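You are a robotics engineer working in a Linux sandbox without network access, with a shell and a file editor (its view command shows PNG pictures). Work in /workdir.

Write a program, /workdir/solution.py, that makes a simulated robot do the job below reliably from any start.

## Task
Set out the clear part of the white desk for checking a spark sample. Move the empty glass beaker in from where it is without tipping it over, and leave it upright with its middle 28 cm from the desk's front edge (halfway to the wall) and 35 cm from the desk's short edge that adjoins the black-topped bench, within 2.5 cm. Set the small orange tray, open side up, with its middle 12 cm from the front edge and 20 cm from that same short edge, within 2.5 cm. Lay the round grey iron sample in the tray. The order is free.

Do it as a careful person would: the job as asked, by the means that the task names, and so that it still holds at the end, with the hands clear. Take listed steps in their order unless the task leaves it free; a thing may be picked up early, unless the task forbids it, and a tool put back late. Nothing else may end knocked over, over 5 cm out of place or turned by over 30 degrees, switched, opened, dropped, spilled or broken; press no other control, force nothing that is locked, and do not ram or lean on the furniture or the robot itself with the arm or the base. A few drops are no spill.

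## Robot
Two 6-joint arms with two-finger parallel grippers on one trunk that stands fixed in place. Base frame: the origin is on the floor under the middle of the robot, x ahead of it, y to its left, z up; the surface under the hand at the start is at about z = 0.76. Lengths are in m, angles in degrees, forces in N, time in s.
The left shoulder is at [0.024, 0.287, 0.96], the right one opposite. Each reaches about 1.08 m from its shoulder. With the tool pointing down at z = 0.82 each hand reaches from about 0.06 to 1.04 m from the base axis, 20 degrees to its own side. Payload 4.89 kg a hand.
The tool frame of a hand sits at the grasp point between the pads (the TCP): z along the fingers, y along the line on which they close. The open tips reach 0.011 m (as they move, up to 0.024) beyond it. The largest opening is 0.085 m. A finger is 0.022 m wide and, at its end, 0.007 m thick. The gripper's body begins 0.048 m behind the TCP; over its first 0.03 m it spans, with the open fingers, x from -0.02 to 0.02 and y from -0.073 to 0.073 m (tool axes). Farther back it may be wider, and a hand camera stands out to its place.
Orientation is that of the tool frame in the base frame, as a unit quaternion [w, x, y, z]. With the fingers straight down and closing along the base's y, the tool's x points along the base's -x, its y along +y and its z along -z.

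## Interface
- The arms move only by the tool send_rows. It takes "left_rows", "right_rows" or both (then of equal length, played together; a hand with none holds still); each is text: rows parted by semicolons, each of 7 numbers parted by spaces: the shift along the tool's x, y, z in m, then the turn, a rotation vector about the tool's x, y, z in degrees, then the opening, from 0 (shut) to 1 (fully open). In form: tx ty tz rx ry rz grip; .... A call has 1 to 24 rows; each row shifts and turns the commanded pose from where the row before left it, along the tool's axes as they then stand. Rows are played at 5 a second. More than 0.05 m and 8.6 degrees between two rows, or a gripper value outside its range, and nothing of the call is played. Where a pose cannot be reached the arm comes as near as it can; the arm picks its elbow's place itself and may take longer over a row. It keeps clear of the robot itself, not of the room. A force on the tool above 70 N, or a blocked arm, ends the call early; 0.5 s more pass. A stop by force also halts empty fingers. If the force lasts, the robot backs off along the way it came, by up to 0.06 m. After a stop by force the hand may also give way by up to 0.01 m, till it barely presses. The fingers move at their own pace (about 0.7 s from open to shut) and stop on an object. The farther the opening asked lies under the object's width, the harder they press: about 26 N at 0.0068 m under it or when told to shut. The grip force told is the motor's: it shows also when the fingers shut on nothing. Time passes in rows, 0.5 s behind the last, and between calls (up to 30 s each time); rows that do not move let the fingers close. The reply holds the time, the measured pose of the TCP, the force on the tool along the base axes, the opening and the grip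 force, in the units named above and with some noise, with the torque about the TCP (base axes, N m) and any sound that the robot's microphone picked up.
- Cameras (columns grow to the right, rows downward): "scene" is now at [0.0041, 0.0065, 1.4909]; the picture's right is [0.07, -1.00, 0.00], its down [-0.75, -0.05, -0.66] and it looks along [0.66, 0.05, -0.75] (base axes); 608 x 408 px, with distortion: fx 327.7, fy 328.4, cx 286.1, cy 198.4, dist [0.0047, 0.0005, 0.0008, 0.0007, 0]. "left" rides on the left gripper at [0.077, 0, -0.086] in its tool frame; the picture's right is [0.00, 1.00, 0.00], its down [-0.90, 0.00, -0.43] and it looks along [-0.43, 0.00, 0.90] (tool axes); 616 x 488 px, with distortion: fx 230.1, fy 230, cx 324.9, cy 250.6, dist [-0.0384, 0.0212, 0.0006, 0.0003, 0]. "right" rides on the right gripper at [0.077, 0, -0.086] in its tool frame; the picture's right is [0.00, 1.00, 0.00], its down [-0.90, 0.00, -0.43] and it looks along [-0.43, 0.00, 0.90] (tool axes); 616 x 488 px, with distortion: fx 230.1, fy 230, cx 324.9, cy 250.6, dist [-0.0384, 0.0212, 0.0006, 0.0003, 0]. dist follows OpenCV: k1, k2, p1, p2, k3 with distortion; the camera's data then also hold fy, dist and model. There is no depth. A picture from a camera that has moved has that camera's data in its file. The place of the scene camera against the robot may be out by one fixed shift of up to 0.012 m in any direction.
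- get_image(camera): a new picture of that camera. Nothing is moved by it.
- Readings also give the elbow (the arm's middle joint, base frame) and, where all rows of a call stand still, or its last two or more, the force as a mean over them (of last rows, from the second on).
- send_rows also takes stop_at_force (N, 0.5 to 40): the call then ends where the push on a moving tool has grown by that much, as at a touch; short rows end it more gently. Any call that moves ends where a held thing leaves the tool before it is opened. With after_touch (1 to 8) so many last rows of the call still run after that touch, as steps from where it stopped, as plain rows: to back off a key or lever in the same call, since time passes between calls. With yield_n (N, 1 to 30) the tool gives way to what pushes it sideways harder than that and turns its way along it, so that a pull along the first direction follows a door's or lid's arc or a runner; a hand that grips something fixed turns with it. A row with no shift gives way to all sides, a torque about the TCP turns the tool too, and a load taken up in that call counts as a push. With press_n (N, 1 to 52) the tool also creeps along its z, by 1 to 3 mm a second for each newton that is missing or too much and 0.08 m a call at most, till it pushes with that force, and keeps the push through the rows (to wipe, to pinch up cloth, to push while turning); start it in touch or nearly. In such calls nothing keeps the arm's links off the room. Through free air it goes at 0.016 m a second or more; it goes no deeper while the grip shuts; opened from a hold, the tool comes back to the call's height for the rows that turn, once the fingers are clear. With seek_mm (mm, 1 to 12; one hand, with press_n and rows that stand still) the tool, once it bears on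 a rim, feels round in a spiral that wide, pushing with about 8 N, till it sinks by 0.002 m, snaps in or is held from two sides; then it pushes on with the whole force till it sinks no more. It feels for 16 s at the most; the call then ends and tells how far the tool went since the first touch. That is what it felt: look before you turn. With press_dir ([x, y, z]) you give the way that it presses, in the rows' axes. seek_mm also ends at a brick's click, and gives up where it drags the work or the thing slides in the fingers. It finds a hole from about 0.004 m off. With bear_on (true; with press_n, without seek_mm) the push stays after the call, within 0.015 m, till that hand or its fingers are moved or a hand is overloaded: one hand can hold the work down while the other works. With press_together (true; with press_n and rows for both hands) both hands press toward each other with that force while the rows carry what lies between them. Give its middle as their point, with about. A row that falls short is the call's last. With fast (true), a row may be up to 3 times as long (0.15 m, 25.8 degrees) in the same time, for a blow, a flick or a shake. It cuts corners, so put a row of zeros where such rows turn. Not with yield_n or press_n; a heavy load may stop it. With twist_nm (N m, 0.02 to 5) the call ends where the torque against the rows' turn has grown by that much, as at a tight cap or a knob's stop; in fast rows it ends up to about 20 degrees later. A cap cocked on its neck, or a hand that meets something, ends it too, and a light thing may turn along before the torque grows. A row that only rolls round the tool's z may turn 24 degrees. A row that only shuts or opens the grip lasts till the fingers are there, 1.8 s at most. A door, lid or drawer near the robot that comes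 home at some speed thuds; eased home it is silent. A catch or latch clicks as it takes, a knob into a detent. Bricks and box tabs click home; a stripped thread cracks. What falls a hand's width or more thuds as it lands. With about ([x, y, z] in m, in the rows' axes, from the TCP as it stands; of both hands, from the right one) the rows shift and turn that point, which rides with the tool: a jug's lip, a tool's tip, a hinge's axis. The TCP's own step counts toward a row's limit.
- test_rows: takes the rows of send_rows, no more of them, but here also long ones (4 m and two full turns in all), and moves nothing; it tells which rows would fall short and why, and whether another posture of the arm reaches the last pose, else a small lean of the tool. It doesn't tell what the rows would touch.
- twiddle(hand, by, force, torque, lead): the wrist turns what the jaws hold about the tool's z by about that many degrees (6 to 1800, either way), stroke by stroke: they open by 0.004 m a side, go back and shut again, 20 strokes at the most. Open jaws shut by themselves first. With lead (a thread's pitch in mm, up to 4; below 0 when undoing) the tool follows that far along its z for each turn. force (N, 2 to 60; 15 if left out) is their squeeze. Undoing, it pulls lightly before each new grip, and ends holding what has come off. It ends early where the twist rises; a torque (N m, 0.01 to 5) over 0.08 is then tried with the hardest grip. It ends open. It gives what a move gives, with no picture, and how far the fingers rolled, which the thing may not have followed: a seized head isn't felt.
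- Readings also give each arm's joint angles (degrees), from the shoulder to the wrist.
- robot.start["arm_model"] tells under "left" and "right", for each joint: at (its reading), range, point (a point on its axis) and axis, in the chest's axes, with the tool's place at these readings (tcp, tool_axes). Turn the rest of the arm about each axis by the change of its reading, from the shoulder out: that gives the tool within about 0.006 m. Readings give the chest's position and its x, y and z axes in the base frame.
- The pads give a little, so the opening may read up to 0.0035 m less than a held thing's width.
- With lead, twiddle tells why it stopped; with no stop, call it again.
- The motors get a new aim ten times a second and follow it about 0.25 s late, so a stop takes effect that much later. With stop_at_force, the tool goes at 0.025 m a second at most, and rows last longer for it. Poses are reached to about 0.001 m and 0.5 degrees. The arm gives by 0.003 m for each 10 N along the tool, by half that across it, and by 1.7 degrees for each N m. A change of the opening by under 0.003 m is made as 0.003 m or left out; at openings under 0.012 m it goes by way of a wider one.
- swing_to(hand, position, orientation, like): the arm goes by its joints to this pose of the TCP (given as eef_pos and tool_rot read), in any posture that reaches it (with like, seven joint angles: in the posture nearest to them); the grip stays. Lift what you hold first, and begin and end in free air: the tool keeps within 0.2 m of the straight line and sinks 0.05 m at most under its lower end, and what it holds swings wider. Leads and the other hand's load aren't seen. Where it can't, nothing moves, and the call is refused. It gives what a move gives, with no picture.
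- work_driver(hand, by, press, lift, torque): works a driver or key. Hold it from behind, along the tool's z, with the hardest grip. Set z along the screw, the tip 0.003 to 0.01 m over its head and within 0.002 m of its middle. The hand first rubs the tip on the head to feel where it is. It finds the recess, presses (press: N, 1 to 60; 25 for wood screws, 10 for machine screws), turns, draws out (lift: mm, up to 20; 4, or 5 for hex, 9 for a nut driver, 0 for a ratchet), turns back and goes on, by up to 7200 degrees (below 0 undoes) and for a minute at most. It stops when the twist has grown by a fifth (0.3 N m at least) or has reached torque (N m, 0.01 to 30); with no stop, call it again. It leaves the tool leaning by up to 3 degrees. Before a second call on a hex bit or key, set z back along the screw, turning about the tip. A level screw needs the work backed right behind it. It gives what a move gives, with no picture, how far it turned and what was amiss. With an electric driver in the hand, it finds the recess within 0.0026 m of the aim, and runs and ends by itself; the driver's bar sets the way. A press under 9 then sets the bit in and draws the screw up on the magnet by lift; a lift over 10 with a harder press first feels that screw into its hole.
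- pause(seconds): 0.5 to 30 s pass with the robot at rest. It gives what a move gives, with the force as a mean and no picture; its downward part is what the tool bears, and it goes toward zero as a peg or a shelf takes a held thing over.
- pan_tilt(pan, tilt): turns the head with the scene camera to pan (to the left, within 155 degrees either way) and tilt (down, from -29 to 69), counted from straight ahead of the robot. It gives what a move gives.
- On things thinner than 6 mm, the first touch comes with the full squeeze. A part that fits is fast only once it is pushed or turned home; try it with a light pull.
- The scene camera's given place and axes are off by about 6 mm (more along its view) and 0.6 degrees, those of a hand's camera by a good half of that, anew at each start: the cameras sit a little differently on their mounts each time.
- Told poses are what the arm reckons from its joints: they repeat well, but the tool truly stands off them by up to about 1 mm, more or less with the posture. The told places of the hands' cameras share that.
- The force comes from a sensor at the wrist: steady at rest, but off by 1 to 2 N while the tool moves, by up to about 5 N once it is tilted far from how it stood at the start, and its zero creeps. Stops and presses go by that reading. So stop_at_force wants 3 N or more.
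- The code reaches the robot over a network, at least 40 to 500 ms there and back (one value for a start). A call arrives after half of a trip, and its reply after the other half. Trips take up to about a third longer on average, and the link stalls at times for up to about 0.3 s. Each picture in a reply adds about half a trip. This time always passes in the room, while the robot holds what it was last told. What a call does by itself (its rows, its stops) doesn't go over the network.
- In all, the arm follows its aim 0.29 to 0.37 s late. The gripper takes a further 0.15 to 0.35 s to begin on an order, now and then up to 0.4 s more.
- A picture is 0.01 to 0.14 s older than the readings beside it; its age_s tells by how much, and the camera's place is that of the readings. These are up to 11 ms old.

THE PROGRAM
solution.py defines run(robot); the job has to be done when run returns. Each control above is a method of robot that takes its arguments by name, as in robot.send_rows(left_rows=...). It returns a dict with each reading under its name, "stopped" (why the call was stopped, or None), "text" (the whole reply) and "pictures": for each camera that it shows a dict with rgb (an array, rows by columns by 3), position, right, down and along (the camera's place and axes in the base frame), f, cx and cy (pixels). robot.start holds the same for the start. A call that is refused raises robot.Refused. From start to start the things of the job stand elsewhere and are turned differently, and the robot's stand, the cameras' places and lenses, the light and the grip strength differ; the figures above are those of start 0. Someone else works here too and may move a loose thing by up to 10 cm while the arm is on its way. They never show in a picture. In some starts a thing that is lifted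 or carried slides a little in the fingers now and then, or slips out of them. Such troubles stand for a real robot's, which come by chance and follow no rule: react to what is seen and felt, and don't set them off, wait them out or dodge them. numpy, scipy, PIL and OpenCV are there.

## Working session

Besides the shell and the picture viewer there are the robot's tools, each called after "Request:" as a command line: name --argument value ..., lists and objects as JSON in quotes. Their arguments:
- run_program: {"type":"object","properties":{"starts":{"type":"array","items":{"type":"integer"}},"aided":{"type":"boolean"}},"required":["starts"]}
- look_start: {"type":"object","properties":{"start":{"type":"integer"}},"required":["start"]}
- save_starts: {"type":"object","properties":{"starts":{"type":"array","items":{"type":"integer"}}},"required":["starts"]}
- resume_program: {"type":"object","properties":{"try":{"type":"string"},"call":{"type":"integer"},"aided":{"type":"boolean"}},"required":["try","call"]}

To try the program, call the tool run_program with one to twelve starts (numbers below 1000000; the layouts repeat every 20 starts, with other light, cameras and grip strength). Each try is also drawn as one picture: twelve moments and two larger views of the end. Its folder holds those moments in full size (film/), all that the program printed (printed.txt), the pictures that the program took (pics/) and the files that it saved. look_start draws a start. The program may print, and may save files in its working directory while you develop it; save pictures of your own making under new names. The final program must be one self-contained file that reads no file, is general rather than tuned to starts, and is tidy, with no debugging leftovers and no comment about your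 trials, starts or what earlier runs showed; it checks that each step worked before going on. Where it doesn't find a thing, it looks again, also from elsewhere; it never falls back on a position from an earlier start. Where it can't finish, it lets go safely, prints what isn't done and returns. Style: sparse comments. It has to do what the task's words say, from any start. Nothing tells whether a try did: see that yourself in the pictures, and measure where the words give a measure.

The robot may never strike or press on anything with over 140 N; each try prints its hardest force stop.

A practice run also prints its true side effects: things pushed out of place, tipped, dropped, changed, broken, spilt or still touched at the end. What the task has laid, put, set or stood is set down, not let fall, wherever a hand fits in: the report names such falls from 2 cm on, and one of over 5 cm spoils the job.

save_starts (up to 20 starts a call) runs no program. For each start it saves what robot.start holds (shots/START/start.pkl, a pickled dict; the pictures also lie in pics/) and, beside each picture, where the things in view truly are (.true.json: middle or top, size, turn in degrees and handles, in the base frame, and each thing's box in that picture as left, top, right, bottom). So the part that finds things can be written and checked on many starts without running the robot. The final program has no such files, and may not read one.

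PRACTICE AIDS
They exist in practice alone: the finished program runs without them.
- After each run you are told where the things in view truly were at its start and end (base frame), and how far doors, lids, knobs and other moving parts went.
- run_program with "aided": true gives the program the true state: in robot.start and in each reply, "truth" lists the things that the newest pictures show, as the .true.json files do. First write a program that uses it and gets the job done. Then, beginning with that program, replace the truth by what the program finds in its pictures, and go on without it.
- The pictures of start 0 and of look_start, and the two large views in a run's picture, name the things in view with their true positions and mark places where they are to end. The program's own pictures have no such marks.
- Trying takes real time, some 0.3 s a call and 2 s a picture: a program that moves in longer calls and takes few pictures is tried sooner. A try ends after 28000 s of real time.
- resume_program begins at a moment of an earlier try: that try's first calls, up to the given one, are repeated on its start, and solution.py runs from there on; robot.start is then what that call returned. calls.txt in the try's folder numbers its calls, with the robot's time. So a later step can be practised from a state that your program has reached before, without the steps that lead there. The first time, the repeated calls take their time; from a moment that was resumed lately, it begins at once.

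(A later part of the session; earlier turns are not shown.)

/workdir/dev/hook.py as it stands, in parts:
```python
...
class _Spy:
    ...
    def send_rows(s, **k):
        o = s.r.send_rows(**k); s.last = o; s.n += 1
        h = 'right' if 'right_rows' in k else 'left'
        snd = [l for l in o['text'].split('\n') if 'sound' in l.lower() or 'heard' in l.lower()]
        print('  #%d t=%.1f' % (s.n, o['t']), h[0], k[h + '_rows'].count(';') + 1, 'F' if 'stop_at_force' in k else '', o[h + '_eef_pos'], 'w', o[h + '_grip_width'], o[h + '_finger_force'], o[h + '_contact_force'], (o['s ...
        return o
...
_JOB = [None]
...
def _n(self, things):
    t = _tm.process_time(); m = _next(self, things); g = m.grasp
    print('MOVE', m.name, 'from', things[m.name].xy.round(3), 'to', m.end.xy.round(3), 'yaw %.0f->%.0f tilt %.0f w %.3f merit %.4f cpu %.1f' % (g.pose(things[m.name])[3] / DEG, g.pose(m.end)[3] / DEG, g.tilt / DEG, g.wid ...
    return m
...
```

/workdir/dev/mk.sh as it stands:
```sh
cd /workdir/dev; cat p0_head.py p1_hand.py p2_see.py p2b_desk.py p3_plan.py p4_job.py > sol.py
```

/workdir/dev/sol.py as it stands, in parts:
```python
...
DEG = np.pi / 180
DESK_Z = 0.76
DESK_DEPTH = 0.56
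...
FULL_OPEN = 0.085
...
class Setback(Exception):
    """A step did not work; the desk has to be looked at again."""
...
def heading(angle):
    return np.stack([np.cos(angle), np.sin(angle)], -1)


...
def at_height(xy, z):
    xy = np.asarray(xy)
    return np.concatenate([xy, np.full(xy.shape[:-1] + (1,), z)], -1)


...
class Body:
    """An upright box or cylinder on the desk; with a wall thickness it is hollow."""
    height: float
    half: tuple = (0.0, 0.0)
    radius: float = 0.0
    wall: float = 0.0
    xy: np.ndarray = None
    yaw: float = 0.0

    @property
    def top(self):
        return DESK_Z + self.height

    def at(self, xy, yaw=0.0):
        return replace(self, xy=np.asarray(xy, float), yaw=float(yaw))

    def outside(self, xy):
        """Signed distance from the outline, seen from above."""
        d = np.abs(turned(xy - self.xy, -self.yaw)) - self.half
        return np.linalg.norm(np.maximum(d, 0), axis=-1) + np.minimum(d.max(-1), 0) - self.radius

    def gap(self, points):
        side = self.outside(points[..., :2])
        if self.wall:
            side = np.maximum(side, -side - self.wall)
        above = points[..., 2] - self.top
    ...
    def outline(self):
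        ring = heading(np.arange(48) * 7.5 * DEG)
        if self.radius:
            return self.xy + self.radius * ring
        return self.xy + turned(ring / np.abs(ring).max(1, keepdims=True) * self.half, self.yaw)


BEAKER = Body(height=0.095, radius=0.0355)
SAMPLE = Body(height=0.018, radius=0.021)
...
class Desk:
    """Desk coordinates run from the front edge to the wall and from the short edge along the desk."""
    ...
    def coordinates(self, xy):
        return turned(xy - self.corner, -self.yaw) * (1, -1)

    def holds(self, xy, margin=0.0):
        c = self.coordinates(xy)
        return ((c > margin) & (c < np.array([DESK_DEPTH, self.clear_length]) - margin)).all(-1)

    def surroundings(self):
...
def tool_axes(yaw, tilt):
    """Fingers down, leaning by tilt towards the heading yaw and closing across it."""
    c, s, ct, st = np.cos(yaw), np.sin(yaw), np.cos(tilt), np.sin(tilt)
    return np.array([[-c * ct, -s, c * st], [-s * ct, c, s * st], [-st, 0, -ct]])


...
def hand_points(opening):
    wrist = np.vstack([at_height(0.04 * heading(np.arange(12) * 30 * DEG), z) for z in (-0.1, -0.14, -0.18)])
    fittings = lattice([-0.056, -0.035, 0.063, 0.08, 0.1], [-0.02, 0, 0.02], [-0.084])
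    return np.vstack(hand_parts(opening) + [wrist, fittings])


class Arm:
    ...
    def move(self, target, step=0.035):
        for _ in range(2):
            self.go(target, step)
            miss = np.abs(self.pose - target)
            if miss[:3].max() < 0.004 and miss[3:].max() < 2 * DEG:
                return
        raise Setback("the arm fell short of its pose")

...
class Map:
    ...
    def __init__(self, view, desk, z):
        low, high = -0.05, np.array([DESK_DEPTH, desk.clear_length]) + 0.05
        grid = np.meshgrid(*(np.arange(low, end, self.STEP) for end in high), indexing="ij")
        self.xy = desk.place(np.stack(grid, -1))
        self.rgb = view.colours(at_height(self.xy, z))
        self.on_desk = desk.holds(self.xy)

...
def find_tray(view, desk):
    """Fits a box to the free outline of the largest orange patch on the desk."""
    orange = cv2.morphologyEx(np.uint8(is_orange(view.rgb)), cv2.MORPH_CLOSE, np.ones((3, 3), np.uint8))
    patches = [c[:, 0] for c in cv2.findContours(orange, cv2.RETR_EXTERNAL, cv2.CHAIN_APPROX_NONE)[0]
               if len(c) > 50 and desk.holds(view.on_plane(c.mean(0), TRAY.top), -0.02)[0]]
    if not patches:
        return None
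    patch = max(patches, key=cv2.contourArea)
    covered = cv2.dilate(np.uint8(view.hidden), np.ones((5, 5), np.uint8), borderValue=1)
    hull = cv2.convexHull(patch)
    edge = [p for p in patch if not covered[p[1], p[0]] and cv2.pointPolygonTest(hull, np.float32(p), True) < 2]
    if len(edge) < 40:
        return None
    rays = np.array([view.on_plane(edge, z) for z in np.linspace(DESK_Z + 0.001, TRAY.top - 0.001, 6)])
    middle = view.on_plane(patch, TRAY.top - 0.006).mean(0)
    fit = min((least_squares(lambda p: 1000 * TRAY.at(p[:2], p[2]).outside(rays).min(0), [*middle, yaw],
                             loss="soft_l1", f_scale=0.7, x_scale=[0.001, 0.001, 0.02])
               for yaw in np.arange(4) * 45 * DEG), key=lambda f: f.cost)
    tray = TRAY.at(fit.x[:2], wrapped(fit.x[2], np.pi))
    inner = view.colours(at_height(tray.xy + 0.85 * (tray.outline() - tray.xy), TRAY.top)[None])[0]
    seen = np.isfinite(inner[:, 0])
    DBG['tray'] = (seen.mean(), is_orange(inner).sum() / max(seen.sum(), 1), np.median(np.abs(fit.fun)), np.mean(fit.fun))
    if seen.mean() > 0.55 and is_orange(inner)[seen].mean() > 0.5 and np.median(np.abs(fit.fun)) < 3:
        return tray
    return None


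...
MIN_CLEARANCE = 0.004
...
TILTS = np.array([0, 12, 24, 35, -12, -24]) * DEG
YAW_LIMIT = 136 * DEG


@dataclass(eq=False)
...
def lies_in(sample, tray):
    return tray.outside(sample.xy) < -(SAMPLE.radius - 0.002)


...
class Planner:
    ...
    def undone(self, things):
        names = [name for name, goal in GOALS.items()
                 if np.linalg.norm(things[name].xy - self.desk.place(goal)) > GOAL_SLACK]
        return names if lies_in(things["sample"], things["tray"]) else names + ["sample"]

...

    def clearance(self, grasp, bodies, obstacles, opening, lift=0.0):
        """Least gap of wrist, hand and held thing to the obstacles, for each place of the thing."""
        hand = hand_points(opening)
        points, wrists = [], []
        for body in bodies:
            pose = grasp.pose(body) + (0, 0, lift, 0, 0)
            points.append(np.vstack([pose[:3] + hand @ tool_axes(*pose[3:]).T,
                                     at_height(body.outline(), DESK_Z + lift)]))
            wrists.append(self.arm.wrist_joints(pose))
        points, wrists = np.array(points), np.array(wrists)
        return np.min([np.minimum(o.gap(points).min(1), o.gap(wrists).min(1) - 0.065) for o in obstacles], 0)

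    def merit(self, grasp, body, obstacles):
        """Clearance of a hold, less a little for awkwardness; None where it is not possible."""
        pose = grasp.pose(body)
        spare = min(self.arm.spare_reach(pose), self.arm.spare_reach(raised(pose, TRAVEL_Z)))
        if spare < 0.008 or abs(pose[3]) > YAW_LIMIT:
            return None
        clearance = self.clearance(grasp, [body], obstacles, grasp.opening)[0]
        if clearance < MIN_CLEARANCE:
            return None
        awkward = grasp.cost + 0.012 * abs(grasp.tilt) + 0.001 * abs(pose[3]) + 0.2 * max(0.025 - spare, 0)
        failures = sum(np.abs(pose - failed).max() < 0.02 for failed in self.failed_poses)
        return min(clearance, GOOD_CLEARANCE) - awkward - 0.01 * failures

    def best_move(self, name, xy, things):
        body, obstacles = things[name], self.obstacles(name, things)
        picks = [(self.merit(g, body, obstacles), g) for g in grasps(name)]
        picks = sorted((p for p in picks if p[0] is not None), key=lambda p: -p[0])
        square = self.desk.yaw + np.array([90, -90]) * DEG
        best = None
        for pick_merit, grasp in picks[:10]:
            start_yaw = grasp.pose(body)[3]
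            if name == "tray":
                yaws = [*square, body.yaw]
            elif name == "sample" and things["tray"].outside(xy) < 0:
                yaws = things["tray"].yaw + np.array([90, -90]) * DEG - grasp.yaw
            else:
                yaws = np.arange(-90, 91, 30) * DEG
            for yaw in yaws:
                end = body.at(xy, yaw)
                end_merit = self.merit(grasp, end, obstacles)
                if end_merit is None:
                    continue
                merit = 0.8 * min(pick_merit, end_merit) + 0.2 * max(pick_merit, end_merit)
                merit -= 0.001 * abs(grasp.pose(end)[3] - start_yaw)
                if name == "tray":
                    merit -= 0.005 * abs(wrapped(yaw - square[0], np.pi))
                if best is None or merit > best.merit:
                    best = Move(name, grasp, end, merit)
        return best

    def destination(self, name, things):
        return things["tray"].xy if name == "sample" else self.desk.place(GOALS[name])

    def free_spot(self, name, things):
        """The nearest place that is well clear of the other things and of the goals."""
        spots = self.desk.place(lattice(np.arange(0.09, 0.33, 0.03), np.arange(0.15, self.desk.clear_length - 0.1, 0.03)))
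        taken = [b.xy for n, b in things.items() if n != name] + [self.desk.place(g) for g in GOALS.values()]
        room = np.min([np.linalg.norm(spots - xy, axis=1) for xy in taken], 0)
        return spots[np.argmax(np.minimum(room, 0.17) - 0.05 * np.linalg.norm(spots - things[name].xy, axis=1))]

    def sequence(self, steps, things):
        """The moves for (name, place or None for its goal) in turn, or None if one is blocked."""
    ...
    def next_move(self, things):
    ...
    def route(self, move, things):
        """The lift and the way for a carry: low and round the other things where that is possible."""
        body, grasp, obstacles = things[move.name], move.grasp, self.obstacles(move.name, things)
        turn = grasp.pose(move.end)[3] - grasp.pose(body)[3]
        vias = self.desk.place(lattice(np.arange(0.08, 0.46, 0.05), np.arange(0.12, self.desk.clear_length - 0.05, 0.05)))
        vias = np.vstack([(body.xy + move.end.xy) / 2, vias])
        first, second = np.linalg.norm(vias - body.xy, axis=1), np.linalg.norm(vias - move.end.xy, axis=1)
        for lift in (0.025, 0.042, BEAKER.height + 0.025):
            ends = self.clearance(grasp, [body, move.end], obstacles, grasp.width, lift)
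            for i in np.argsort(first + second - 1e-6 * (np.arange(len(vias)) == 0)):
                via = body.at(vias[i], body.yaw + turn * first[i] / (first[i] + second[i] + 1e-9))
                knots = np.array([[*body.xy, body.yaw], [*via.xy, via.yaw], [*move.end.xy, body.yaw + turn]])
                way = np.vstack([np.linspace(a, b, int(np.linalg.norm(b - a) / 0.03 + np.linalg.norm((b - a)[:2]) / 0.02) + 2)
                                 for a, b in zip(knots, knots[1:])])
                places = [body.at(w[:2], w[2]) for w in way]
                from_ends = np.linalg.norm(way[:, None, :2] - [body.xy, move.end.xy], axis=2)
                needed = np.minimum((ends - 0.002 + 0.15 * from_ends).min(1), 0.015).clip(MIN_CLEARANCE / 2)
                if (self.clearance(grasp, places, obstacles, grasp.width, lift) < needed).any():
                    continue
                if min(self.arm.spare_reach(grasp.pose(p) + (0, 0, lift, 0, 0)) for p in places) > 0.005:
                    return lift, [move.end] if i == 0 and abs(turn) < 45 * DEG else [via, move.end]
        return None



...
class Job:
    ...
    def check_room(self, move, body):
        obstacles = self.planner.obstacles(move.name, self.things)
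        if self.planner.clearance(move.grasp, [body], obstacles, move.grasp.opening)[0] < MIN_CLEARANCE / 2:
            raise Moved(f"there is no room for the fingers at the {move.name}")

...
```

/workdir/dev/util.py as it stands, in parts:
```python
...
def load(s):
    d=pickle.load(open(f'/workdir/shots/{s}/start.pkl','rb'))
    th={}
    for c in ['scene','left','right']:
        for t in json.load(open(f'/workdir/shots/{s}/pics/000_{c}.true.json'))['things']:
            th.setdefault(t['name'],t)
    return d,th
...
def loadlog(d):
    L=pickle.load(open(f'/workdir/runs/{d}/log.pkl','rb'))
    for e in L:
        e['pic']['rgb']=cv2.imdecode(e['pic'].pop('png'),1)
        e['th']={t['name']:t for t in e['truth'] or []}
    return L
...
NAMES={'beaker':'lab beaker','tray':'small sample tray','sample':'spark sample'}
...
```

```bash
cd /workdir/dev; cat t_plan.py; cat > t_rand.py <<'E'
from util import *
import sol as S,sys,time
from multiprocessing import Pool
class Rb: pass
def gap(a,b): return min(a.outside(b.outline()).min(), b.outside(a.outline()).min())
def one(seed):
    rng=np.random.default_rng(seed);s=seed%20
    d,th=load(s);rb=Rb();rb.start=d
    arm=S.Arm(rb,'right',d);t=th['spectrometer desk top']['top']
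    desk=S.Desk(np.array([t[0]-.229,t[1]+.36]),0.,.706);P=S.Planner(arm,desk)
    T=pickle.load(open('layouts.pkl','rb'))[s]
    things={n:getattr(S,n.upper()).at(T[n][:2],np.radians(T[n][2]) if n=='tray' else 0) for n in NAMES}
    who=rng.choice(list(NAMES));done=False;log=[]
    for k in range(8):
        if not P.undone(things): return seed,'ok',log
        try:m=P.next_move(things)
        except S.Setback: return seed,'NOPLAN',log+[{n:desk.coordinates(b.xy).round(3).tolist()+[round(b.yaw/S.DEG)] for n,b in things.items()}]
        if m.name==who and not done:
            done=True
            for _ in range(100):
                b=things[who].at(things[who].xy+S.heading(rng.uniform(0,7))*rng.uniform(.05,.1),things[who].yaw+(rng.uniform(-.4,.4) if who=='tray' else 0))
                c=desk.coordinates(b.outline())
                if c.min()>.005 and c[:,0].max()<.55 and c[:,1].max()<.715 and all(gap(b,o)>.005 for n,o in things.items() if n!=who):
                    things[who]=b;log.append('*'+who[0]);break
            continue
        g=m.grasp;r=P.route(m,things)
        aside=np.linalg.norm(m.end.xy-P.destination(m.name,things))>.001
        log.append(m.name[0]+('P' if g.width<.01 else '')+('t%d'%round(g.tilt/S.DEG) if g.tilt else '')+('A' if aside else '')+('H' if r[0]>.1 else ''))
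        if m.name=='tray' and S.lies_in(things['sample'],things['tray']): things['sample']=S.SAMPLE.at(m.end.xy)
        things[m.name]=m.end if m.name=='tray' else m.end.at(m.end.xy)
    return seed,'LOOP',log
if __name__=='__main__':
    r=Pool(2).map(one,range(int(sys.argv[1]),int(sys.argv[2])),1)
    import collections
    print(collections.Counter(x[1] for x in r), collections.Counter(t for x in r for t in x[2] if isinstance(t,str)))
    for x in r:
        if x[1]!='ok': print(x)
E
python - <<'E'
from util import *
T={}
for s in range(20):
    d,th=load(s)
    if not all(v in th for v in NAMES.values()):
        for r in glob.glob('../runs/00[6-9]_start*'):
            if int(r.split('start')[1])%20==s:
                for e in loadlog(os.path.basename(r))[:6]:
                    for k,v in e['th'].items(): th.setdefault(k,v)
    T[s]={n:[*th[v]['centre'][:2],th[v]['yaw']] for n,v in NAMES.items()}
pickle.dump(T,open('layouts.pkl','wb'));print(len(T))
E
export OMP_NUM_THREADS=1; time timeout 560 python t_rand.py 0 100
```

```text
import sys,time; sys.path.insert(0,'/workdir')
from util import *
import solution as S
class Rb: pass
for s in range(20):
    d,th=load(s);rb=Rb();rb.start=d
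    arm=S.Arm(rb,'right',d)
    if s==0: print(arm.base,arm.length,arm.offset,arm.tool_length,arm.wrist_length,arm.wrist_joints(arm.pose))
    t=th['spectrometer desk top']['top'];desk=S.Desk(np.array([t[0]-.225,t[1]+.36]),0.,.72)
    things={'beaker':S.BEAKER.at(th['lab beaker']['centre'][:2]),'tray':S.TRAY.at(th['small sample tray']['centre'][:2],-np.pi/2),'sample':S.SAMPLE.at(th['spark sample']['centre'][:2])}
    P=S.Planner(arm,desk);out=[];t0=time.time()
    while P.undone(things):
        m=S._next(P,things);lift,pl=P.route(m,things);g=m.grasp
        out.append('%s y%.0f>%.0f t%.0f w%.0f m%.0f L%.0f n%d'%(m.name,g.pose(things[m.name])[3]/S.DEG,g.pose(m.end)[3]/S.DEG,g.tilt/S.DEG,g.width*1e3,m.merit*1e3,lift*1e3,len(pl)))
        things[m.name]=m.end if m.name=='tray' else m.end.at(m.end.xy)
    print(s,' | '.join(out),'%.1fs'%(time.time()-t0))
20
Counter({'ok': 97, 'NOPLAN': 3}) Counter({'s': 98, 'b': 97, 't': 78, '*s': 42, '*t': 33, '*b': 25, 'tt12': 10, 'tt-12': 4, 'tt-24': 3, 'st12': 2, 'tPt12': 2, 'tPt24': 2, 'tP': 1})
(42, 'NOPLAN', ['t', '*b', 's', {'beaker': [0.072, 0.667, 0], 'tray': [0.12, 0.2, -90], 'sample': [0.12, 0.2, 0]}])
(49, 'NOPLAN', ['*b', 'tt12', 's', {'beaker': [0.095, 0.675, 0], 'tray': [0.12, 0.2, -90], 'sample': [0.12, 0.2, 0]}])
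(81, 'NOPLAN', ['*b', 't', 's', {'beaker': [0.044, 0.671, 0], 'tray': [0.12, 0.2, -90], 'sample': [0.12, 0.2, 0]}])
real	7m50.794s
user	15m26.894s
sys	0m0.486s
```

```bash
cd /workdir/dev; python - <<'E'
s=open('p3_plan.py').read()
s=s.replace('''    def clearance(self, grasp, bodies, obstacles, opening, lift=0.0):
        """Least gap of wrist, hand and held thing to the obstacles, for each place of the thing."""
        hand = hand_points(opening)
        points, wrists = [], []
        for body in bodies:
            pose = grasp.pose(body) + (0, 0, lift, 0, 0)
            points.append(np.vstack([pose[:3] + hand @ tool_axes(*pose[3:]).T,
                                     at_height(body.outline(), DESK_Z + lift)]))
''','''    def clearance(self, grasp, bodies, obstacles, loaded, lift=0.0):
        """Least gap of wrist, hand and load to the obstacles, for each place of the thing."""
        hand = hand_points(grasp.width if lift else grasp.opening)
        points, wrists = [], []
        for body in bodies:
            pose = grasp.pose(body) + (0, 0, lift, 0, 0)
            load = [at_height(body.outline(), DESK_Z + lift)] if loaded else []
            points.append(np.vstack([pose[:3] + hand @ tool_axes(*pose[3:]).T, *load]))
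''')
s=s.replace("def merit(self, grasp, body, obstacles):","def merit(self, grasp, body, obstacles, loaded):")
s=s.replace("self.clearance(grasp, [body], obstacles, grasp.opening)[0]","self.clearance(grasp, [body], obstacles, loaded)[0]")
s=s.replace("(self.merit(g, body, obstacles), g)","(self.merit(g, body, obstacles, loaded=False), g)")
s=s.replace("self.merit(grasp, end, obstacles)","self.merit(grasp, end, obstacles, loaded=True)")
s=s.replace("obstacles, grasp.width, lift)","obstacles, True, lift)")
s=s.replace(", 0.015).clip(MIN_CLEARANCE / 2)",", 0.015)")
s=s.replace("        for lift in (0.025, 0.042, BEAKER.height + 0.025):\n            ends = self.clearance(grasp, [body, move.end], obstacles, True, lift)\n",
"        for lift in LIFTS:\n            ends = self.clearance(grasp, [body, move.end], obstacles, True, lift)\n            if ends.min() < MIN_CLEARANCE / 2 and lift < LIFTS[-1]:\n                continue\n")
s=s.replace("YAW_LIMIT = 136 * DEG\n","YAW_LIMIT = 136 * DEG\nLIFTS = (0.025, 0.042, 0.12)  # over the desk, over the tray or keyboard, over the beaker\n")
open('p3_plan.py','w').write(s)
s=open('p4_job.py').read()
s=s.replace("obstacles, move.grasp.opening)[0]","obstacles, loaded=bool(self.held))[0]")
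open('p4_job.py','w').write(s)
s=open('p0_head.py').read()
s=s.replace('''    def holds(self, xy, margin=0.0):
        c = self.coordinates(xy)
        return ((c > margin) & (c < np.array([DESK_DEPTH, self.clear_length]) - margin)).all(-1)
''','''    @property
    def extent(self):
        """The part that is searched; it takes in the gaps beside the keyboard's end."""
        return np.array([DESK_DEPTH, self.clear_length + 0.05])

    def holds(self, xy):
        coordinates = self.coordinates(xy)
        return ((coordinates > 0) & (coordinates < self.extent)).all(-1)
''')
open('p0_head.py','w').write(s)
s=open('p2_see.py').read()
s=s.replace('''        low, high = -0.05, np.array([DESK_DEPTH, desk.clear_length]) + 0.05
        grid = np.meshgrid(*(np.arange(low, end, self.STEP) for end in high), indexing="ij")
''','''        grid = np.meshgrid(*(np.arange(-0.05, end + 0.05, self.STEP) for end in desk.extent), indexing="ij")
''')
s=s.replace("TRAY.top), -0.02)[0]","TRAY.top))[0]")
open('p2_see.py','w').write(s)
E
cat > modes.py <<'E'

# ---- forced paths (development)
_grasps = grasps
if 'pinch' in MODE:
    def grasps(name): return [g for g in _grasps(name) if name != 'tray' or g.width < .01 and ('short' not in MODE or abs(g.offset[0]) > .04)]
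if 'tilt' in MODE:
    def grasps(name): return [g for g in _grasps(name) if abs(g.tilt) > 20 * DEG and g.width > .01]
if 'aside' in MODE:
    _todo = ['sample_in', 'tray', 'beaker']
    def _nm(self, things):
        while _todo:
            k = _todo.pop(0)
            ms = self.sequence([('sample', None)] if k == 'sample_in' else [(k, self.free_spot(k, things))], things)
            print('NOTE forced', k, bool(ms))
            if ms: return ms[0]
        return _n(self, things)
    Planner.next_move = _nm
if 'back' in MODE:
    _sd = Job.set_down; _once = set()
    def _s(self):
        if self.held.name not in _once:
            _once.add(self.held.name); raise Setback('forced put back')
        _sd(self)
    Job.set_down = _s
if 'high' in MODE:
    LIFTS = (0.12,)
if 'drop' in MODE:
    _send = Arm.send; _dropped = set()
    def _se(self, rows, **o):
        j = _JOB[0]
        if j.held and j.trail and j.held.name not in _dropped and len(rows) > 7 and not o:
            _dropped.add(j.held.name); k = len(rows) // 2
            gs = [self.opening / FULL_OPEN] * (k - 2) + [j.held.grasp.opening / FULL_OPEN] * 4
            self.reading = self.robot.send_rows(right_rows=';'.join(' '.join('%.5f' % v for v in (*r, g)) for r, g in zip(rows, gs)))
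            j.trail = []
            return 'forced drop'
        return _send(self, rows, **o)
    Arm.send = _se
E
cat > mkdev.sh <<'E'
cd /workdir/dev; sh mk.sh; (cat sol.py hook.py; echo "MODE = '$1'"; cat modes.py) > ../solution.py; python -c "import ast;ast.parse(open('../solution.py').read())"
E
sh mkdev.sh 'pinch'; export OMP_NUM_THREADS=1; python - <<'E'
import t_rand
for s in (42,49,81): print(t_rand.one(s))
E
```

```text
(42, 'ok', ['t', '*b', 'b', 's'])
(49, 'ok', ['*b', 'b', 'tt12', 's'])
(81, 'ok', ['*b', 'b', 't', 's'])
```

Request:
run_program --starts '[0,11,8]' --aided true

```text
start 0: the program ran to its end; ended at 143 s after 71 calls; force stops 0; side effects: none; picture: runs/010_start0/film.png
truly, at the start (base frame, m): lab beaker middle [0.559, -0.265, 0.807], turned -169.0 degrees; spectrometer desk top top [0.72, -0.01, 0.76], turned -90.0 degrees; small sample tray middle [0.866, -0.041, 0.772], turned -90.0 degrees; spark sample middle [0.649, -0.155, 0.769], turned -151.0 degrees; bench cloth middle [0.513, 0.568, 0.901], its own corners [[0.4, 0.657, 0.901], [0.422, 0.461, 0.901], [0.619, 0.482, 0.901], [0.597, 0.678, 0.901]], 100% lying open
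truly, at the end (base frame, m): lab beaker middle [0.771, -0.002, 0.807], turned -169.0 degrees; spectrometer desk top top [0.72, -0.01, 0.76], turned -90.0 degrees; small sample tray middle [0.61, 0.148, 0.772], turned -90.0 degrees; spark sample middle [0.612, 0.148, 0.773], turned -152.0 degrees; bench cloth middle [0.513, 0.568, 0.901], its own corners [[0.4, 0.657, 0.901], [0.422, 0.461, 0.901], [0.619, 0.482, 0.901], [0.597, 0.678, 0.901]], 100% lying open; metallurgical microscope power switch middle [0.485, 0.75, 0.941], turned to -0.0 degrees (shut 0.0, open 24.0)
truly, parts that move: focus knob turns from 0 (shut) to 270 (open) degrees: 0 at the start, 0 to 0 on the way, 0 at the end; metallurgical microscope power switch turns from 0 (shut) to 24 (open) degrees: -0 at the start, -0 to -0 on the way, -0 at the end
Done: beaker and tray stand at their places and the sample lies in the tray.

start 11: the program ran to its end; ended at 150 s after 78 calls; force stops 0; side effects: none; picture: runs/010_start11/film.png
truly, at the start (base frame, m): lab beaker middle [0.673, -0.073, 0.807], turned -11.0 degrees; spectrometer desk top top [0.72, -0.01, 0.76], turned -90.0 degrees; small sample tray middle [0.539, -0.2, 0.772], turned -90.0 degrees; spark sample middle [0.709, -0.174, 0.769], turned 57.0 degrees; bench cloth middle [0.513, 0.568, 0.901], its own corners [[0.4, 0.657, 0.901], [0.421, 0.461, 0.901], [0.619, 0.482, 0.901], [0.597, 0.678, 0.901]], 100% lying open; keyboard middle [0.66, -0.59, 0.773], turned -87.0 degrees
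truly, at the end (base frame, m): lab beaker middle [0.769, 0.002, 0.807], turned -11.0 degrees; spectrometer desk top top [0.72, -0.01, 0.76], turned -90.0 degrees; small sample tray middle [0.61, 0.15, 0.772], turned -89.0 degrees; spark sample middle [0.61, 0.15, 0.773], turned 61.0 degrees; bench cloth middle [0.513, 0.568, 0.901], its own corners [[0.4, 0.657, 0.901], [0.421, 0.461, 0.901], [0.619, 0.482, 0.901], [0.597, 0.678, 0.901]], 100% lying open; metallurgical microscope power switch middle [0.485, 0.75, 0.941], turned to -0.0 degrees (shut 0.0, open 24.0); metallurgical microscope photo button middle [0.484, 0.798, 0.946], slid to -0.0 (shut 0.0, open 0.004)
truly, parts that move: focus knob turns from 0 (shut) to 270 (open) degrees: 0 at the start, 0 to 0 on the way, 0 at the end; metallurgical microscope power switch turns from 0 (shut) to 24 (open) degrees: -0 at the start, -0 to -0 on the way, -0 at the end; metallurgical microscope photo button slides from 0 (shut) to 4 (open) mm: -0 at the start, -0 to -0 on the way, -0 at the end; microscope lamp knob turns from 0 (shut) to 120 (open) degrees: 0 at the start, 0 to 0 on the way, 0 at the end
Trying again: the sample is not seen under the hand.
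Done: beaker and tray stand at their places and the sample lies in the tray.

start 8: the program ran to its end; ended at 166 s after 71 calls; force stops 0; side effects: none; picture: runs/010_start8/film.png
truly, at the start (base frame, m): lab beaker middle [0.56, -0.27, 0.807], turned 51.0 degrees; spectrometer desk top top [0.72, -0.01, 0.76], turned -90.0 degrees; small sample tray middle [0.908, -0.135, 0.772], turned -90.0 degrees; spark sample middle [0.585, -0.101, 0.769], turned -96.0 degrees
truly, at the end (base frame, m): lab beaker middle [0.771, -0.003, 0.807], turned 51.0 degrees; spectrometer desk top top [0.72, -0.01, 0.76], turned -90.0 degrees; small sample tray middle [0.612, 0.149, 0.772], turned -90.0 degrees; spark sample middle [0.612, 0.148, 0.773], turned -97.0 degrees; bench cloth middle [0.513, 0.568, 0.901], its own corners [[0.4, 0.657, 0.901], [0.421, 0.461, 0.901], [0.619, 0.482, 0.901], [0.597, 0.678, 0.901]], 100% lying open
Done: beaker and tray stand at their places and the sample lies in the tray.
```

```bash
cd /workdir/runs; for s in 0 11 8; do grep -A17 "MOVE tray" 010_start$s/trace.txt | grep -v seen | sed -n '1p;9,14p' | cut -c1-150; done; grep -B8 -A8 "Trying" 010_start11/trace.txt | cut -c1-150; cd ../dev; sh mkdev.sh 'tilt'
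```

```text
MOVE tray from [ 0.867 -0.042] to [0.611 0.147] yaw -0->0 tilt 0 w 0.003 merit 0.0085 cpu 4.6
  #23 t=40.8 r 3  [0.8663, -0.0975, 0.7911] w 0.0029 20.6 [0.4, -0.4, 0.2] 
  #24 t=42.5 r 4  [0.8671, -0.0975, 0.8155] w 0.0029 20.8 [0.3, 0.3, -0.8] 
  #25 t=48.1 r 23  [0.6105, 0.0919, 0.8167] w 0.0029 21.2 [0.7, -0.3, -0.5] 
  #26 picture beaker [0.559, -0.265, 0.807] -169.0 0 tray [0.61, 0.148, 0.798] -90.0 1 sample [0.649, -0.155, 0.769] -151.0 0
  #27 t=52.7 r 13 F [0.6115, 0.0923, 0.7913] w 0.0029 21.6 [0.2, 0.0, -0.3] stopped in row 13 (right hand): the force on the tool changed by as much a
  #28 t=54.8 r 3  [0.6104, 0.0922, 0.791] w 0.0221 0.1 [0.3, 0.2, 0.0] 
MOVE tray from [ 0.541 -0.201] to [0.612 0.15 ] yaw -0->0 tilt 0 w 0.003 merit 0.0085 cpu 0.9
  #37 t=66.1 r 3  [0.5408, -0.1439, 0.7912] w 0.0028 36.8 [0.1, -0.1, 0.7] 
  #38 t=67.8 r 4  [0.5411, -0.1446, 0.8158] w 0.0028 36.7 [0.3, 0.2, -0.8] 
  #39 t=73.5 r 24  [0.6059, 0.1796, 0.8171] w 0.0028 36.4 [0.2, -0.4, -1.0] 
  #40 t=74.9 r 2  [0.6116, 0.206, 0.8158] w 0.0028 36.3 [0.0, -0.8, -0.6] 
  #41 picture beaker [0.769, 0.002, 0.807] -11.0 0 tray [0.61, 0.15, 0.797] -89.0 0 sample [0.709, -0.174, 0.769] 57.0 0
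  #42 t=79.2 r 13 F [0.6116, 0.2063, 0.7916] w 0.0028 36.7 [-0.3, 0.2, 0.1] stopped in row 12 (right hand): the force on the tool changed by as much a
MOVE tray from [ 0.909 -0.135] to [0.612 0.148] yaw 90->90 tilt 0 w 0.003 merit 0.0069 cpu 1.4
  #38 t=84.3 r 3  [0.8732, -0.1349, 0.7908] w 0.0027 18.9 [0.1, 0.1, -0.2] 
  #39 t=86.2 r 4  [0.8721, -0.1349, 0.8159] w 0.0027 19.5 [0.5, 0.1, -1.0] 
  #40 t=90.4 r 15  [0.6879, -0.2206, 0.8158] w 0.0027 19.2 [0.2, -0.2, -1.7] 
  #41 t=96.3 r 24  [0.5907, 0.0951, 0.8173] w 0.0027 19.3 [0.4, -0.4, -0.9] 
  #42 t=98.3 r 4  [0.5754, 0.1486, 0.8163] w 0.0027 18.8 [-0.1, -0.3, -0.4] 
  #43 picture beaker [0.771, -0.003, 0.807] 51.0 0 tray [0.612, 0.149, 0.797] -90.0 0 sample [0.585, -0.101, 0.769] -96.0 0
     seen beaker [0.7724 0.0024] 0 sample [ 0.7106 -0.1748] 0
MOVE sample from [ 0.711 -0.175] to [0.612 0.152] yaw 0->1 tilt 0 w 0.042 merit 0.0076 cpu 0.8
  #50 t=95.9 r 4  [0.7098, -0.1741, 0.9051] w 0.0849 0.2 [0.3, -0.3, -0.1] 
  #51 picture beaker [0.769, 0.002, 0.807] -11.0 0 tray [0.61, 0.15, 0.772] -89.0 0 sample [0.709, -0.174, 0.769] 57.0 0
     seen sample [ 0.7095 -0.1747] 0
  #52 t=99.2 r 6  [0.7089, -0.1758, 0.8181] w 0.0621 0.0 [0.6, 0.1, 0.2] 
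  #53 picture beaker [0.769, 0.002, 0.807] -11.0 0 tray [0.61, 0.15, 0.772] -89.0 0 sample [0.717, -0.236, 0.769] 60.0 0
     seen
Trying again: the sample is not seen under the hand.
  #54 t=102.2 r 5  [0.7095, -0.1754, 0.9055] w 0.0621 0.1 [0.1, -0.4, -0.8] 
  #55 t=104.1 r 3  [0.7095, -0.1753, 0.9053] w 0.0849 0.1 [-0.1, -0.3, -0.7] 
  #56 t=105.8 r 4  [0.6425, -0.0805, 0.964] w 0.0849 0.0 [-0.4, 0.5, -0.6] 
  #57 picture beaker [0.769, 0.002, 0.807] -11.0 0 tray [0.61, 0.15, 0.772] -89.0 0 sample [0.717, -0.236, 0.769] 60.0 0
     seen tray [0.6119 0.1528] -89 sample [ 0.7189 -0.2362] 0
  #58 t=108.9 r 5  [0.8043, -0.0978, 0.9657] w 0.0849 0.0 [-0.1, -0.1, 0.1] 
  #59 picture beaker [0.769, 0.002, 0.807] -11.0 0 tray [0.61, 0.15, 0.772] -89.0 0 sample [0.717, -0.236, 0.769] 60.0 0
     seen beaker [0.7727 0.0028] 0 sample [ 0.7192 -0.2366] 0
```

Request:
run_program --starts '[2,7,12]' --aided true

```text
start 2: the program ran to its end; ended at 122 s after 63 calls; force stops 0; side effects: none; picture: runs/011_start2/film.png
truly, at the start (base frame, m): lab beaker middle [0.604, -0.313, 0.807], turned -10.0 degrees; spectrometer desk top top [0.77, -0.06, 0.76], turned -90.0 degrees; small sample tray middle [0.862, -0.276, 0.772], turned -90.0 degrees; spark sample middle [0.696, -0.188, 0.769], turned 141.0 degrees; keyboard middle [0.71, -0.64, 0.773], turned -87.0 degrees
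truly, at the end (base frame, m): lab beaker middle [0.819, -0.052, 0.807], turned -11.0 degrees; spectrometer desk top top [0.77, -0.06, 0.76], turned -90.0 degrees; small sample tray middle [0.66, 0.098, 0.772], turned -90.0 degrees; spark sample middle [0.661, 0.098, 0.773], turned 141.0 degrees; bench cloth middle [0.563, 0.518, 0.901], its own corners [[0.45, 0.607, 0.901], [0.472, 0.411, 0.901], [0.669, 0.432, 0.901], [0.647, 0.628, 0.901]], 100% lying open
truly, parts that move: metallurgical microscope power switch turns from 0 (shut) to 24 (open) degrees: -0 at the start, -0 to -0 on the way, -0 at the end; focus knob turns from 0 (shut) to 270 (open) degrees: 0 at the start, 0 to 0 on the way, 0 at the end; metallurgical microscope photo button slides from 0 (shut) to 4 (open) mm: -0 at the start, -0 to -0 on the way, -0 at the end
Done: beaker and tray stand at their places and the sample lies in the tray.

start 7: the program ran to its end; ended at 162 s after 71 calls; force stops 0; side effects: none; picture: runs/011_start7/film.png
truly, at the start (base frame, m): lab beaker middle [0.746, -0.214, 0.807], turned -106.0 degrees; spectrometer desk top top [0.67, -0.06, 0.76], turned -90.0 degrees; small sample tray middle [0.848, -0.252, 0.772], turned -90.0 degrees; spark sample middle [0.54, -0.167, 0.769], turned -59.0 degrees; flat monitor middle [0.86, -0.7, 0.92], turned -93.0 degrees; keyboard middle [0.61, -0.64, 0.773], turned -87.0 degrees; bench cloth middle [0.463, 0.518, 0.901], its own corners [[0.35, 0.607, 0.901], [0.372, 0.411, 0.901], [0.569, 0.432, 0.901], [0.547, 0.628, 0.901]], 100% lying open
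truly, at the end (base frame, m): lab beaker middle [0.722, -0.051, 0.807], turned -107.0 degrees; spectrometer desk top top [0.67, -0.06, 0.76], turned -90.0 degrees; small sample tray middle [0.562, 0.099, 0.772], turned -89.0 degrees; spark sample middle [0.563, 0.099, 0.773], turned -59.0 degrees; bench cloth middle [0.463, 0.518, 0.901], its own corners [[0.35, 0.607, 0.901], [0.372, 0.411, 0.901], [0.569, 0.432, 0.901], [0.547, 0.628, 0.901]], 100% lying open; focus knob middle [0.51, 0.66, 0.948], turned to 0.0 degrees (shut 0.0, open 270.0); metallurgical microscope power switch middle [0.435, 0.7, 0.941], turned to -0.0 degrees (shut 0.0, open 24.0); metallurgical microscope photo button middle [0.435, 0.748, 0.946], slid to -0.0 (shut 0.0, open 0.004)
truly, parts that move: dishes drawer slides from 0 (shut) to 440 (open) mm: 0 at the start, 0 to 0 on the way, 0 at the end; focus knob turns from 0 (shut) to 270 (open) degrees: 0 at the start, 0 to 0 on the way, 0 at the end; metallurgical microscope power switch turns from 0 (shut) to 24 (open) degrees: -0 at the start, -0 to -0 on the way, -0 at the end; metallurgical microscope photo button slides from 0 (shut) to 4 (open) mm: -0 at the start, -0 to -0 on the way, -0 at the end
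Trying again: the tray is not seen under the hand.
Done: beaker and tray stand at their places and the sample lies in the tray.

start 12: the program ran to its end; ended at 229 s after 115 calls; force stops 0; side effects: none; picture: runs/011_start12/film.png
truly, at the start (base frame, m): lab beaker middle [0.606, -0.275, 0.807], turned -76.0 degrees; spectrometer desk top top [0.67, -0.01, 0.76], turned -90.0 degrees; small sample tray middle [0.8, -0.259, 0.772], turned -90.0 degrees; spark sample middle [0.602, -0.101, 0.769], turned 121.0 degrees; keyboard middle [0.61, -0.59, 0.773], turned -87.0 degrees
truly, at the end (base frame, m): lab beaker middle [0.718, -0.003, 0.807], turned -73.0 degrees; spectrometer desk top top [0.67, -0.01, 0.76], turned -90.0 degrees; small sample tray middle [0.561, 0.145, 0.772], turned -89.0 degrees; spark sample middle [0.562, 0.145, 0.773], turned 98.0 degrees; bench cloth middle [0.463, 0.568, 0.901], its own corners [[0.35, 0.657, 0.901], [0.371, 0.461, 0.901], [0.569, 0.482, 0.901], [0.547, 0.678, 0.901]], 100% lying open; focus knob middle [0.51, 0.71, 0.948], turned to 0.0 degrees (shut 0.0, open 270.0)
truly, parts that move: focus knob turns from 0 (shut) to 270 (open) degrees: 0 at the start, 0 to 0 on the way, 0 at the end
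Trying again: stopped in row 7 (right hand): the held thing left the tool; the commanded pose is now the measu
Trying again: stopped in row 6 (right hand): the held thing left the tool; the commanded pose is now the measu
Trying again: stopped in row 7 (right hand): the held thing left the tool; the commanded pose is now the measu
Done: beaker and tray stand at their places and the sample lies in the tray.
```

```bash
cd /workdir/runs; grep -h "MOVE" 011_*/trace.txt | cut -c1-120; grep -B4 -A6 "left the tool; the commanded pose is now the measured one$" 011_start12/trace.txt | grep -v "seen\|Trying" | cut -c1-170;  grep -B7 -A5 "Trying" 011_start7/trace.txt | cut -c1-150
```

```text
MOVE tray from [ 0.801 -0.262] to [0.561 0.146] yaw -90->-90 tilt 24 w 0.075 merit 0.0159 cpu 3.8
MOVE tray from [ 0.78  -0.229] to [0.561 0.146] yaw -89->-90 tilt 24 w 0.075 merit 0.0159 cpu 3.5
MOVE beaker from [ 0.606 -0.278] to [ 0.722 -0.004] yaw 0->0 tilt 24 w 0.071 merit 0.0175 cpu 1.6
MOVE sample from [ 0.602 -0.103] to [0.561 0.144] yaw 0->1 tilt 24 w 0.042 merit 0.0025 cpu 0.7
MOVE sample from [ 0.601 -0.102] to [0.561 0.144] yaw 0->1 tilt 24 w 0.042 merit 0.0025 cpu 0.7
MOVE sample from [ 0.591 -0.041] to [0.562 0.144] yaw 0->1 tilt 24 w 0.042 merit 0.0025 cpu 0.6
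MOVE tray from [ 0.861 -0.276] to [0.66  0.099] yaw -90->-90 tilt 24 w 0.075 merit 0.0159 cpu 3.9
MOVE beaker from [ 0.605 -0.311] to [ 0.82  -0.051] yaw 0->0 tilt 24 w 0.071 merit 0.0175 cpu 1.8
MOVE sample from [ 0.695 -0.187] to [0.661 0.1  ] yaw 0->-0 tilt 24 w 0.042 merit 0.0026 cpu 0.8
MOVE beaker from [ 0.747 -0.217] to [ 0.722 -0.052] yaw 0->0 tilt 24 w 0.071 merit 0.0175 cpu 2.1
MOVE tray from [ 0.847 -0.256] to [0.562 0.098] yaw 89->90 tilt -24 w 0.075 merit 0.0142 cpu 1.9
MOVE tray from [ 0.766 -0.215] to [0.562 0.098] yaw -89->-90 tilt -24 w 0.075 merit 0.0142 cpu 1.7
MOVE sample from [ 0.539 -0.167] to [0.563 0.1  ] yaw 0->0 tilt 24 w 0.042 merit 0.0026 cpu 0.7
  #20 picture beaker [0.606, -0.275, 0.807] -76.0 0 tray [0.8, -0.259, 0.772] -90.0 0 sample [0.602, -0.101, 0.769] 121.0 0
  #21 t=37.2 r 3  [0.7995, -0.2562, 0.7818] w 0.0749 36.8 [0.3, 0.1, 1.7] 
  #22 t=38.9 r 4  [0.799, -0.2569, 0.8059] w 0.0749 36.0 [0.4, -0.5, -0.1] 
  #23 t=41.0 r 20  [0.7591, -0.1832, 0.8066] w 0.0634 0.1 [0.3, 0.0, -0.4] stopped in row 7 (right hand): the held thing left the tool; the commanded pose is now the meas
  #24 t=42.9 r 3  [0.759, -0.183, 0.8067] w 0.0851 0.0 [0.6, 0.4, -0.7] 
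  #25 t=45.6 r 9  [0.759, -0.1833, 0.9055] w 0.0851 0.0 [0.3, 0.3, -0.6] 
  #26 t=49.8 r 16  [0.5928, -0.0843, 0.9653] w 0.0851 0.1 [0.2, -0.2, 0.4] 
  #27 picture beaker [0.606, -0.275, 0.807] -76.0 0 tray [0.777, -0.226, 0.772] -90.0 0 sample [0.602, -0.101, 0.769] 121.0 0
--
  #66 t=137.2 r 6 F [0.5955, -0.1015, 0.7876] w 0.0621 0.1 [0.6, -0.3, 1.2] 
  #67 picture beaker [0.718, -0.003, 0.807] -73.0 0 tray [0.56, 0.145, 0.772] -89.0 0 sample [0.602, -0.101, 0.769] 121.0 0
  #68 t=140.1 r 3  [0.5956, -0.1015, 0.7879] w 0.0416 36.7 [0.8, -0.9, 1.6] 
  #69 t=142.2 r 6  [0.5956, -0.1013, 0.8303] w 0.0301 0.0 [0.7, -0.1, 0.7] stopped in row 6 (right hand): the held thing left the tool; the commanded pose is now the meas
  #70 t=144.3 r 3  [0.5956, -0.1013, 0.8303] w 0.0621 0.1 [0.4, -0.1, 0.6] 
  #71 t=146.6 r 7  [0.595, -0.1013, 0.9056] w 0.0621 0.0 [0.0, -0.2, 1.2] 
  #72 t=148.8 r 3  [0.595, -0.1013, 0.9056] w 0.0848 0.0 [0.3, -0.2, 0.8] 
  #73 t=150.3 r 3  [0.5925, -0.0848, 0.9646] w 0.0848 0.1 [-0.4, 0.2, 0.7] 
  #74 picture beaker [0.718, -0.003, 0.807] -73.0 0 tray [0.56, 0.145, 0.772] -89.0 0 sample [0.601, -0.101, 0.769] 103.0 0
--
  #81 picture beaker [0.718, -0.003, 0.807] -73.0 0 tray [0.56, 0.145, 0.772] -89.0 0 sample [0.601, -0.101, 0.769] 103.0 0
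  #82 t=164.4 r 3  [0.5945, -0.1013, 0.7887] w 0.0416 36.7 [-0.2, -0.5, 0.9] 
  #83 t=166.5 r 6  [0.5938, -0.1012, 0.8293] w 0.0416 36.7 [0.7, -0.8, -1.1] 
  #84 t=168.6 r 18  [0.5798, -0.0091, 0.8304] w 0.0301 0.0 [0.2, -0.5, 0.5] stopped in row 7 (right hand): the held thing left the tool; the commanded pose is now the mea
  #85 t=170.5 r 3  [0.5798, -0.009, 0.8303] w 0.0621 0.0 [0.2, -0.4, 0.5] 
  #86 t=172.8 r 7  [0.5802, -0.0089, 0.905] w 0.0621 0.0 [1.3, -0.9, 0.4] 
  #87 t=174.8 r 3  [0.5802, -0.0089, 0.905] w 0.0848 0.1 [1.2, -0.9, 0.6] 
  #88 t=176.9 r 6  [0.7531, -0.1035, 0.9651] w 0.0848 0.1 [0.4, -0.2, 1.2] 
  #89 picture beaker [0.718, -0.003, 0.807] -73.0 0 tray [0.56, 0.145, 0.772] -89.0 0 sample [0.59, -0.04, 0.769] 98.0 0
MOVE tray from [ 0.847 -0.256] to [0.562 0.098] yaw 89->90 tilt -24 w 0.075 merit 0.0142 cpu 1.9
  #30 t=62.2 r 17  [0.8471, -0.2539, 0.9051] w 0.0852 0.0 [-0.1, 0.4, 0.8] 
  #31 picture beaker [0.722, -0.051, 0.807] -107.0 0 tray [0.848, -0.252, 0.772] -90.0 0 sample [0.54, -0.167, 0.769] -59.0 0
     seen tray [ 0.8499 -0.2524] -90
  #32 t=65.8 r 6  [0.8495, -0.25, 0.8236] w 0.0852 0.1 [0.4, 0.3, 0.9] 
  #33 picture beaker [0.722, -0.051, 0.807] -107.0 0 tray [0.764, -0.214, 0.772] -89.0 0 sample [0.54, -0.167, 0.769] -59.0 0
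     seen
Trying again: the tray is not seen under the hand.
  #34 t=69.1 r 5  [0.8496, -0.2504, 0.9055] w 0.0852 0.0 [0.0, 0.2, 0.9] 
  #35 t=73.6 r 17  [0.5913, -0.1324, 0.9655] w 0.0852 0.1 [0.1, -0.1, -0.9] 
  #36 picture beaker [0.722, -0.051, 0.807] -107.0 0 tray [0.764, -0.214, 0.772] -89.0 0 sample [0.54, -0.167, 0.769] -59.0 0
     seen beaker [ 0.7222 -0.0516] 0 tray [ 0.7658 -0.2153] -89 sample [ 0.5396 -0.1673] 0
MOVE tray from [ 0.766 -0.215] to [0.562 0.098] yaw -89->-90 tilt -24 w 0.075 merit 0.0142 cpu 1.7
```

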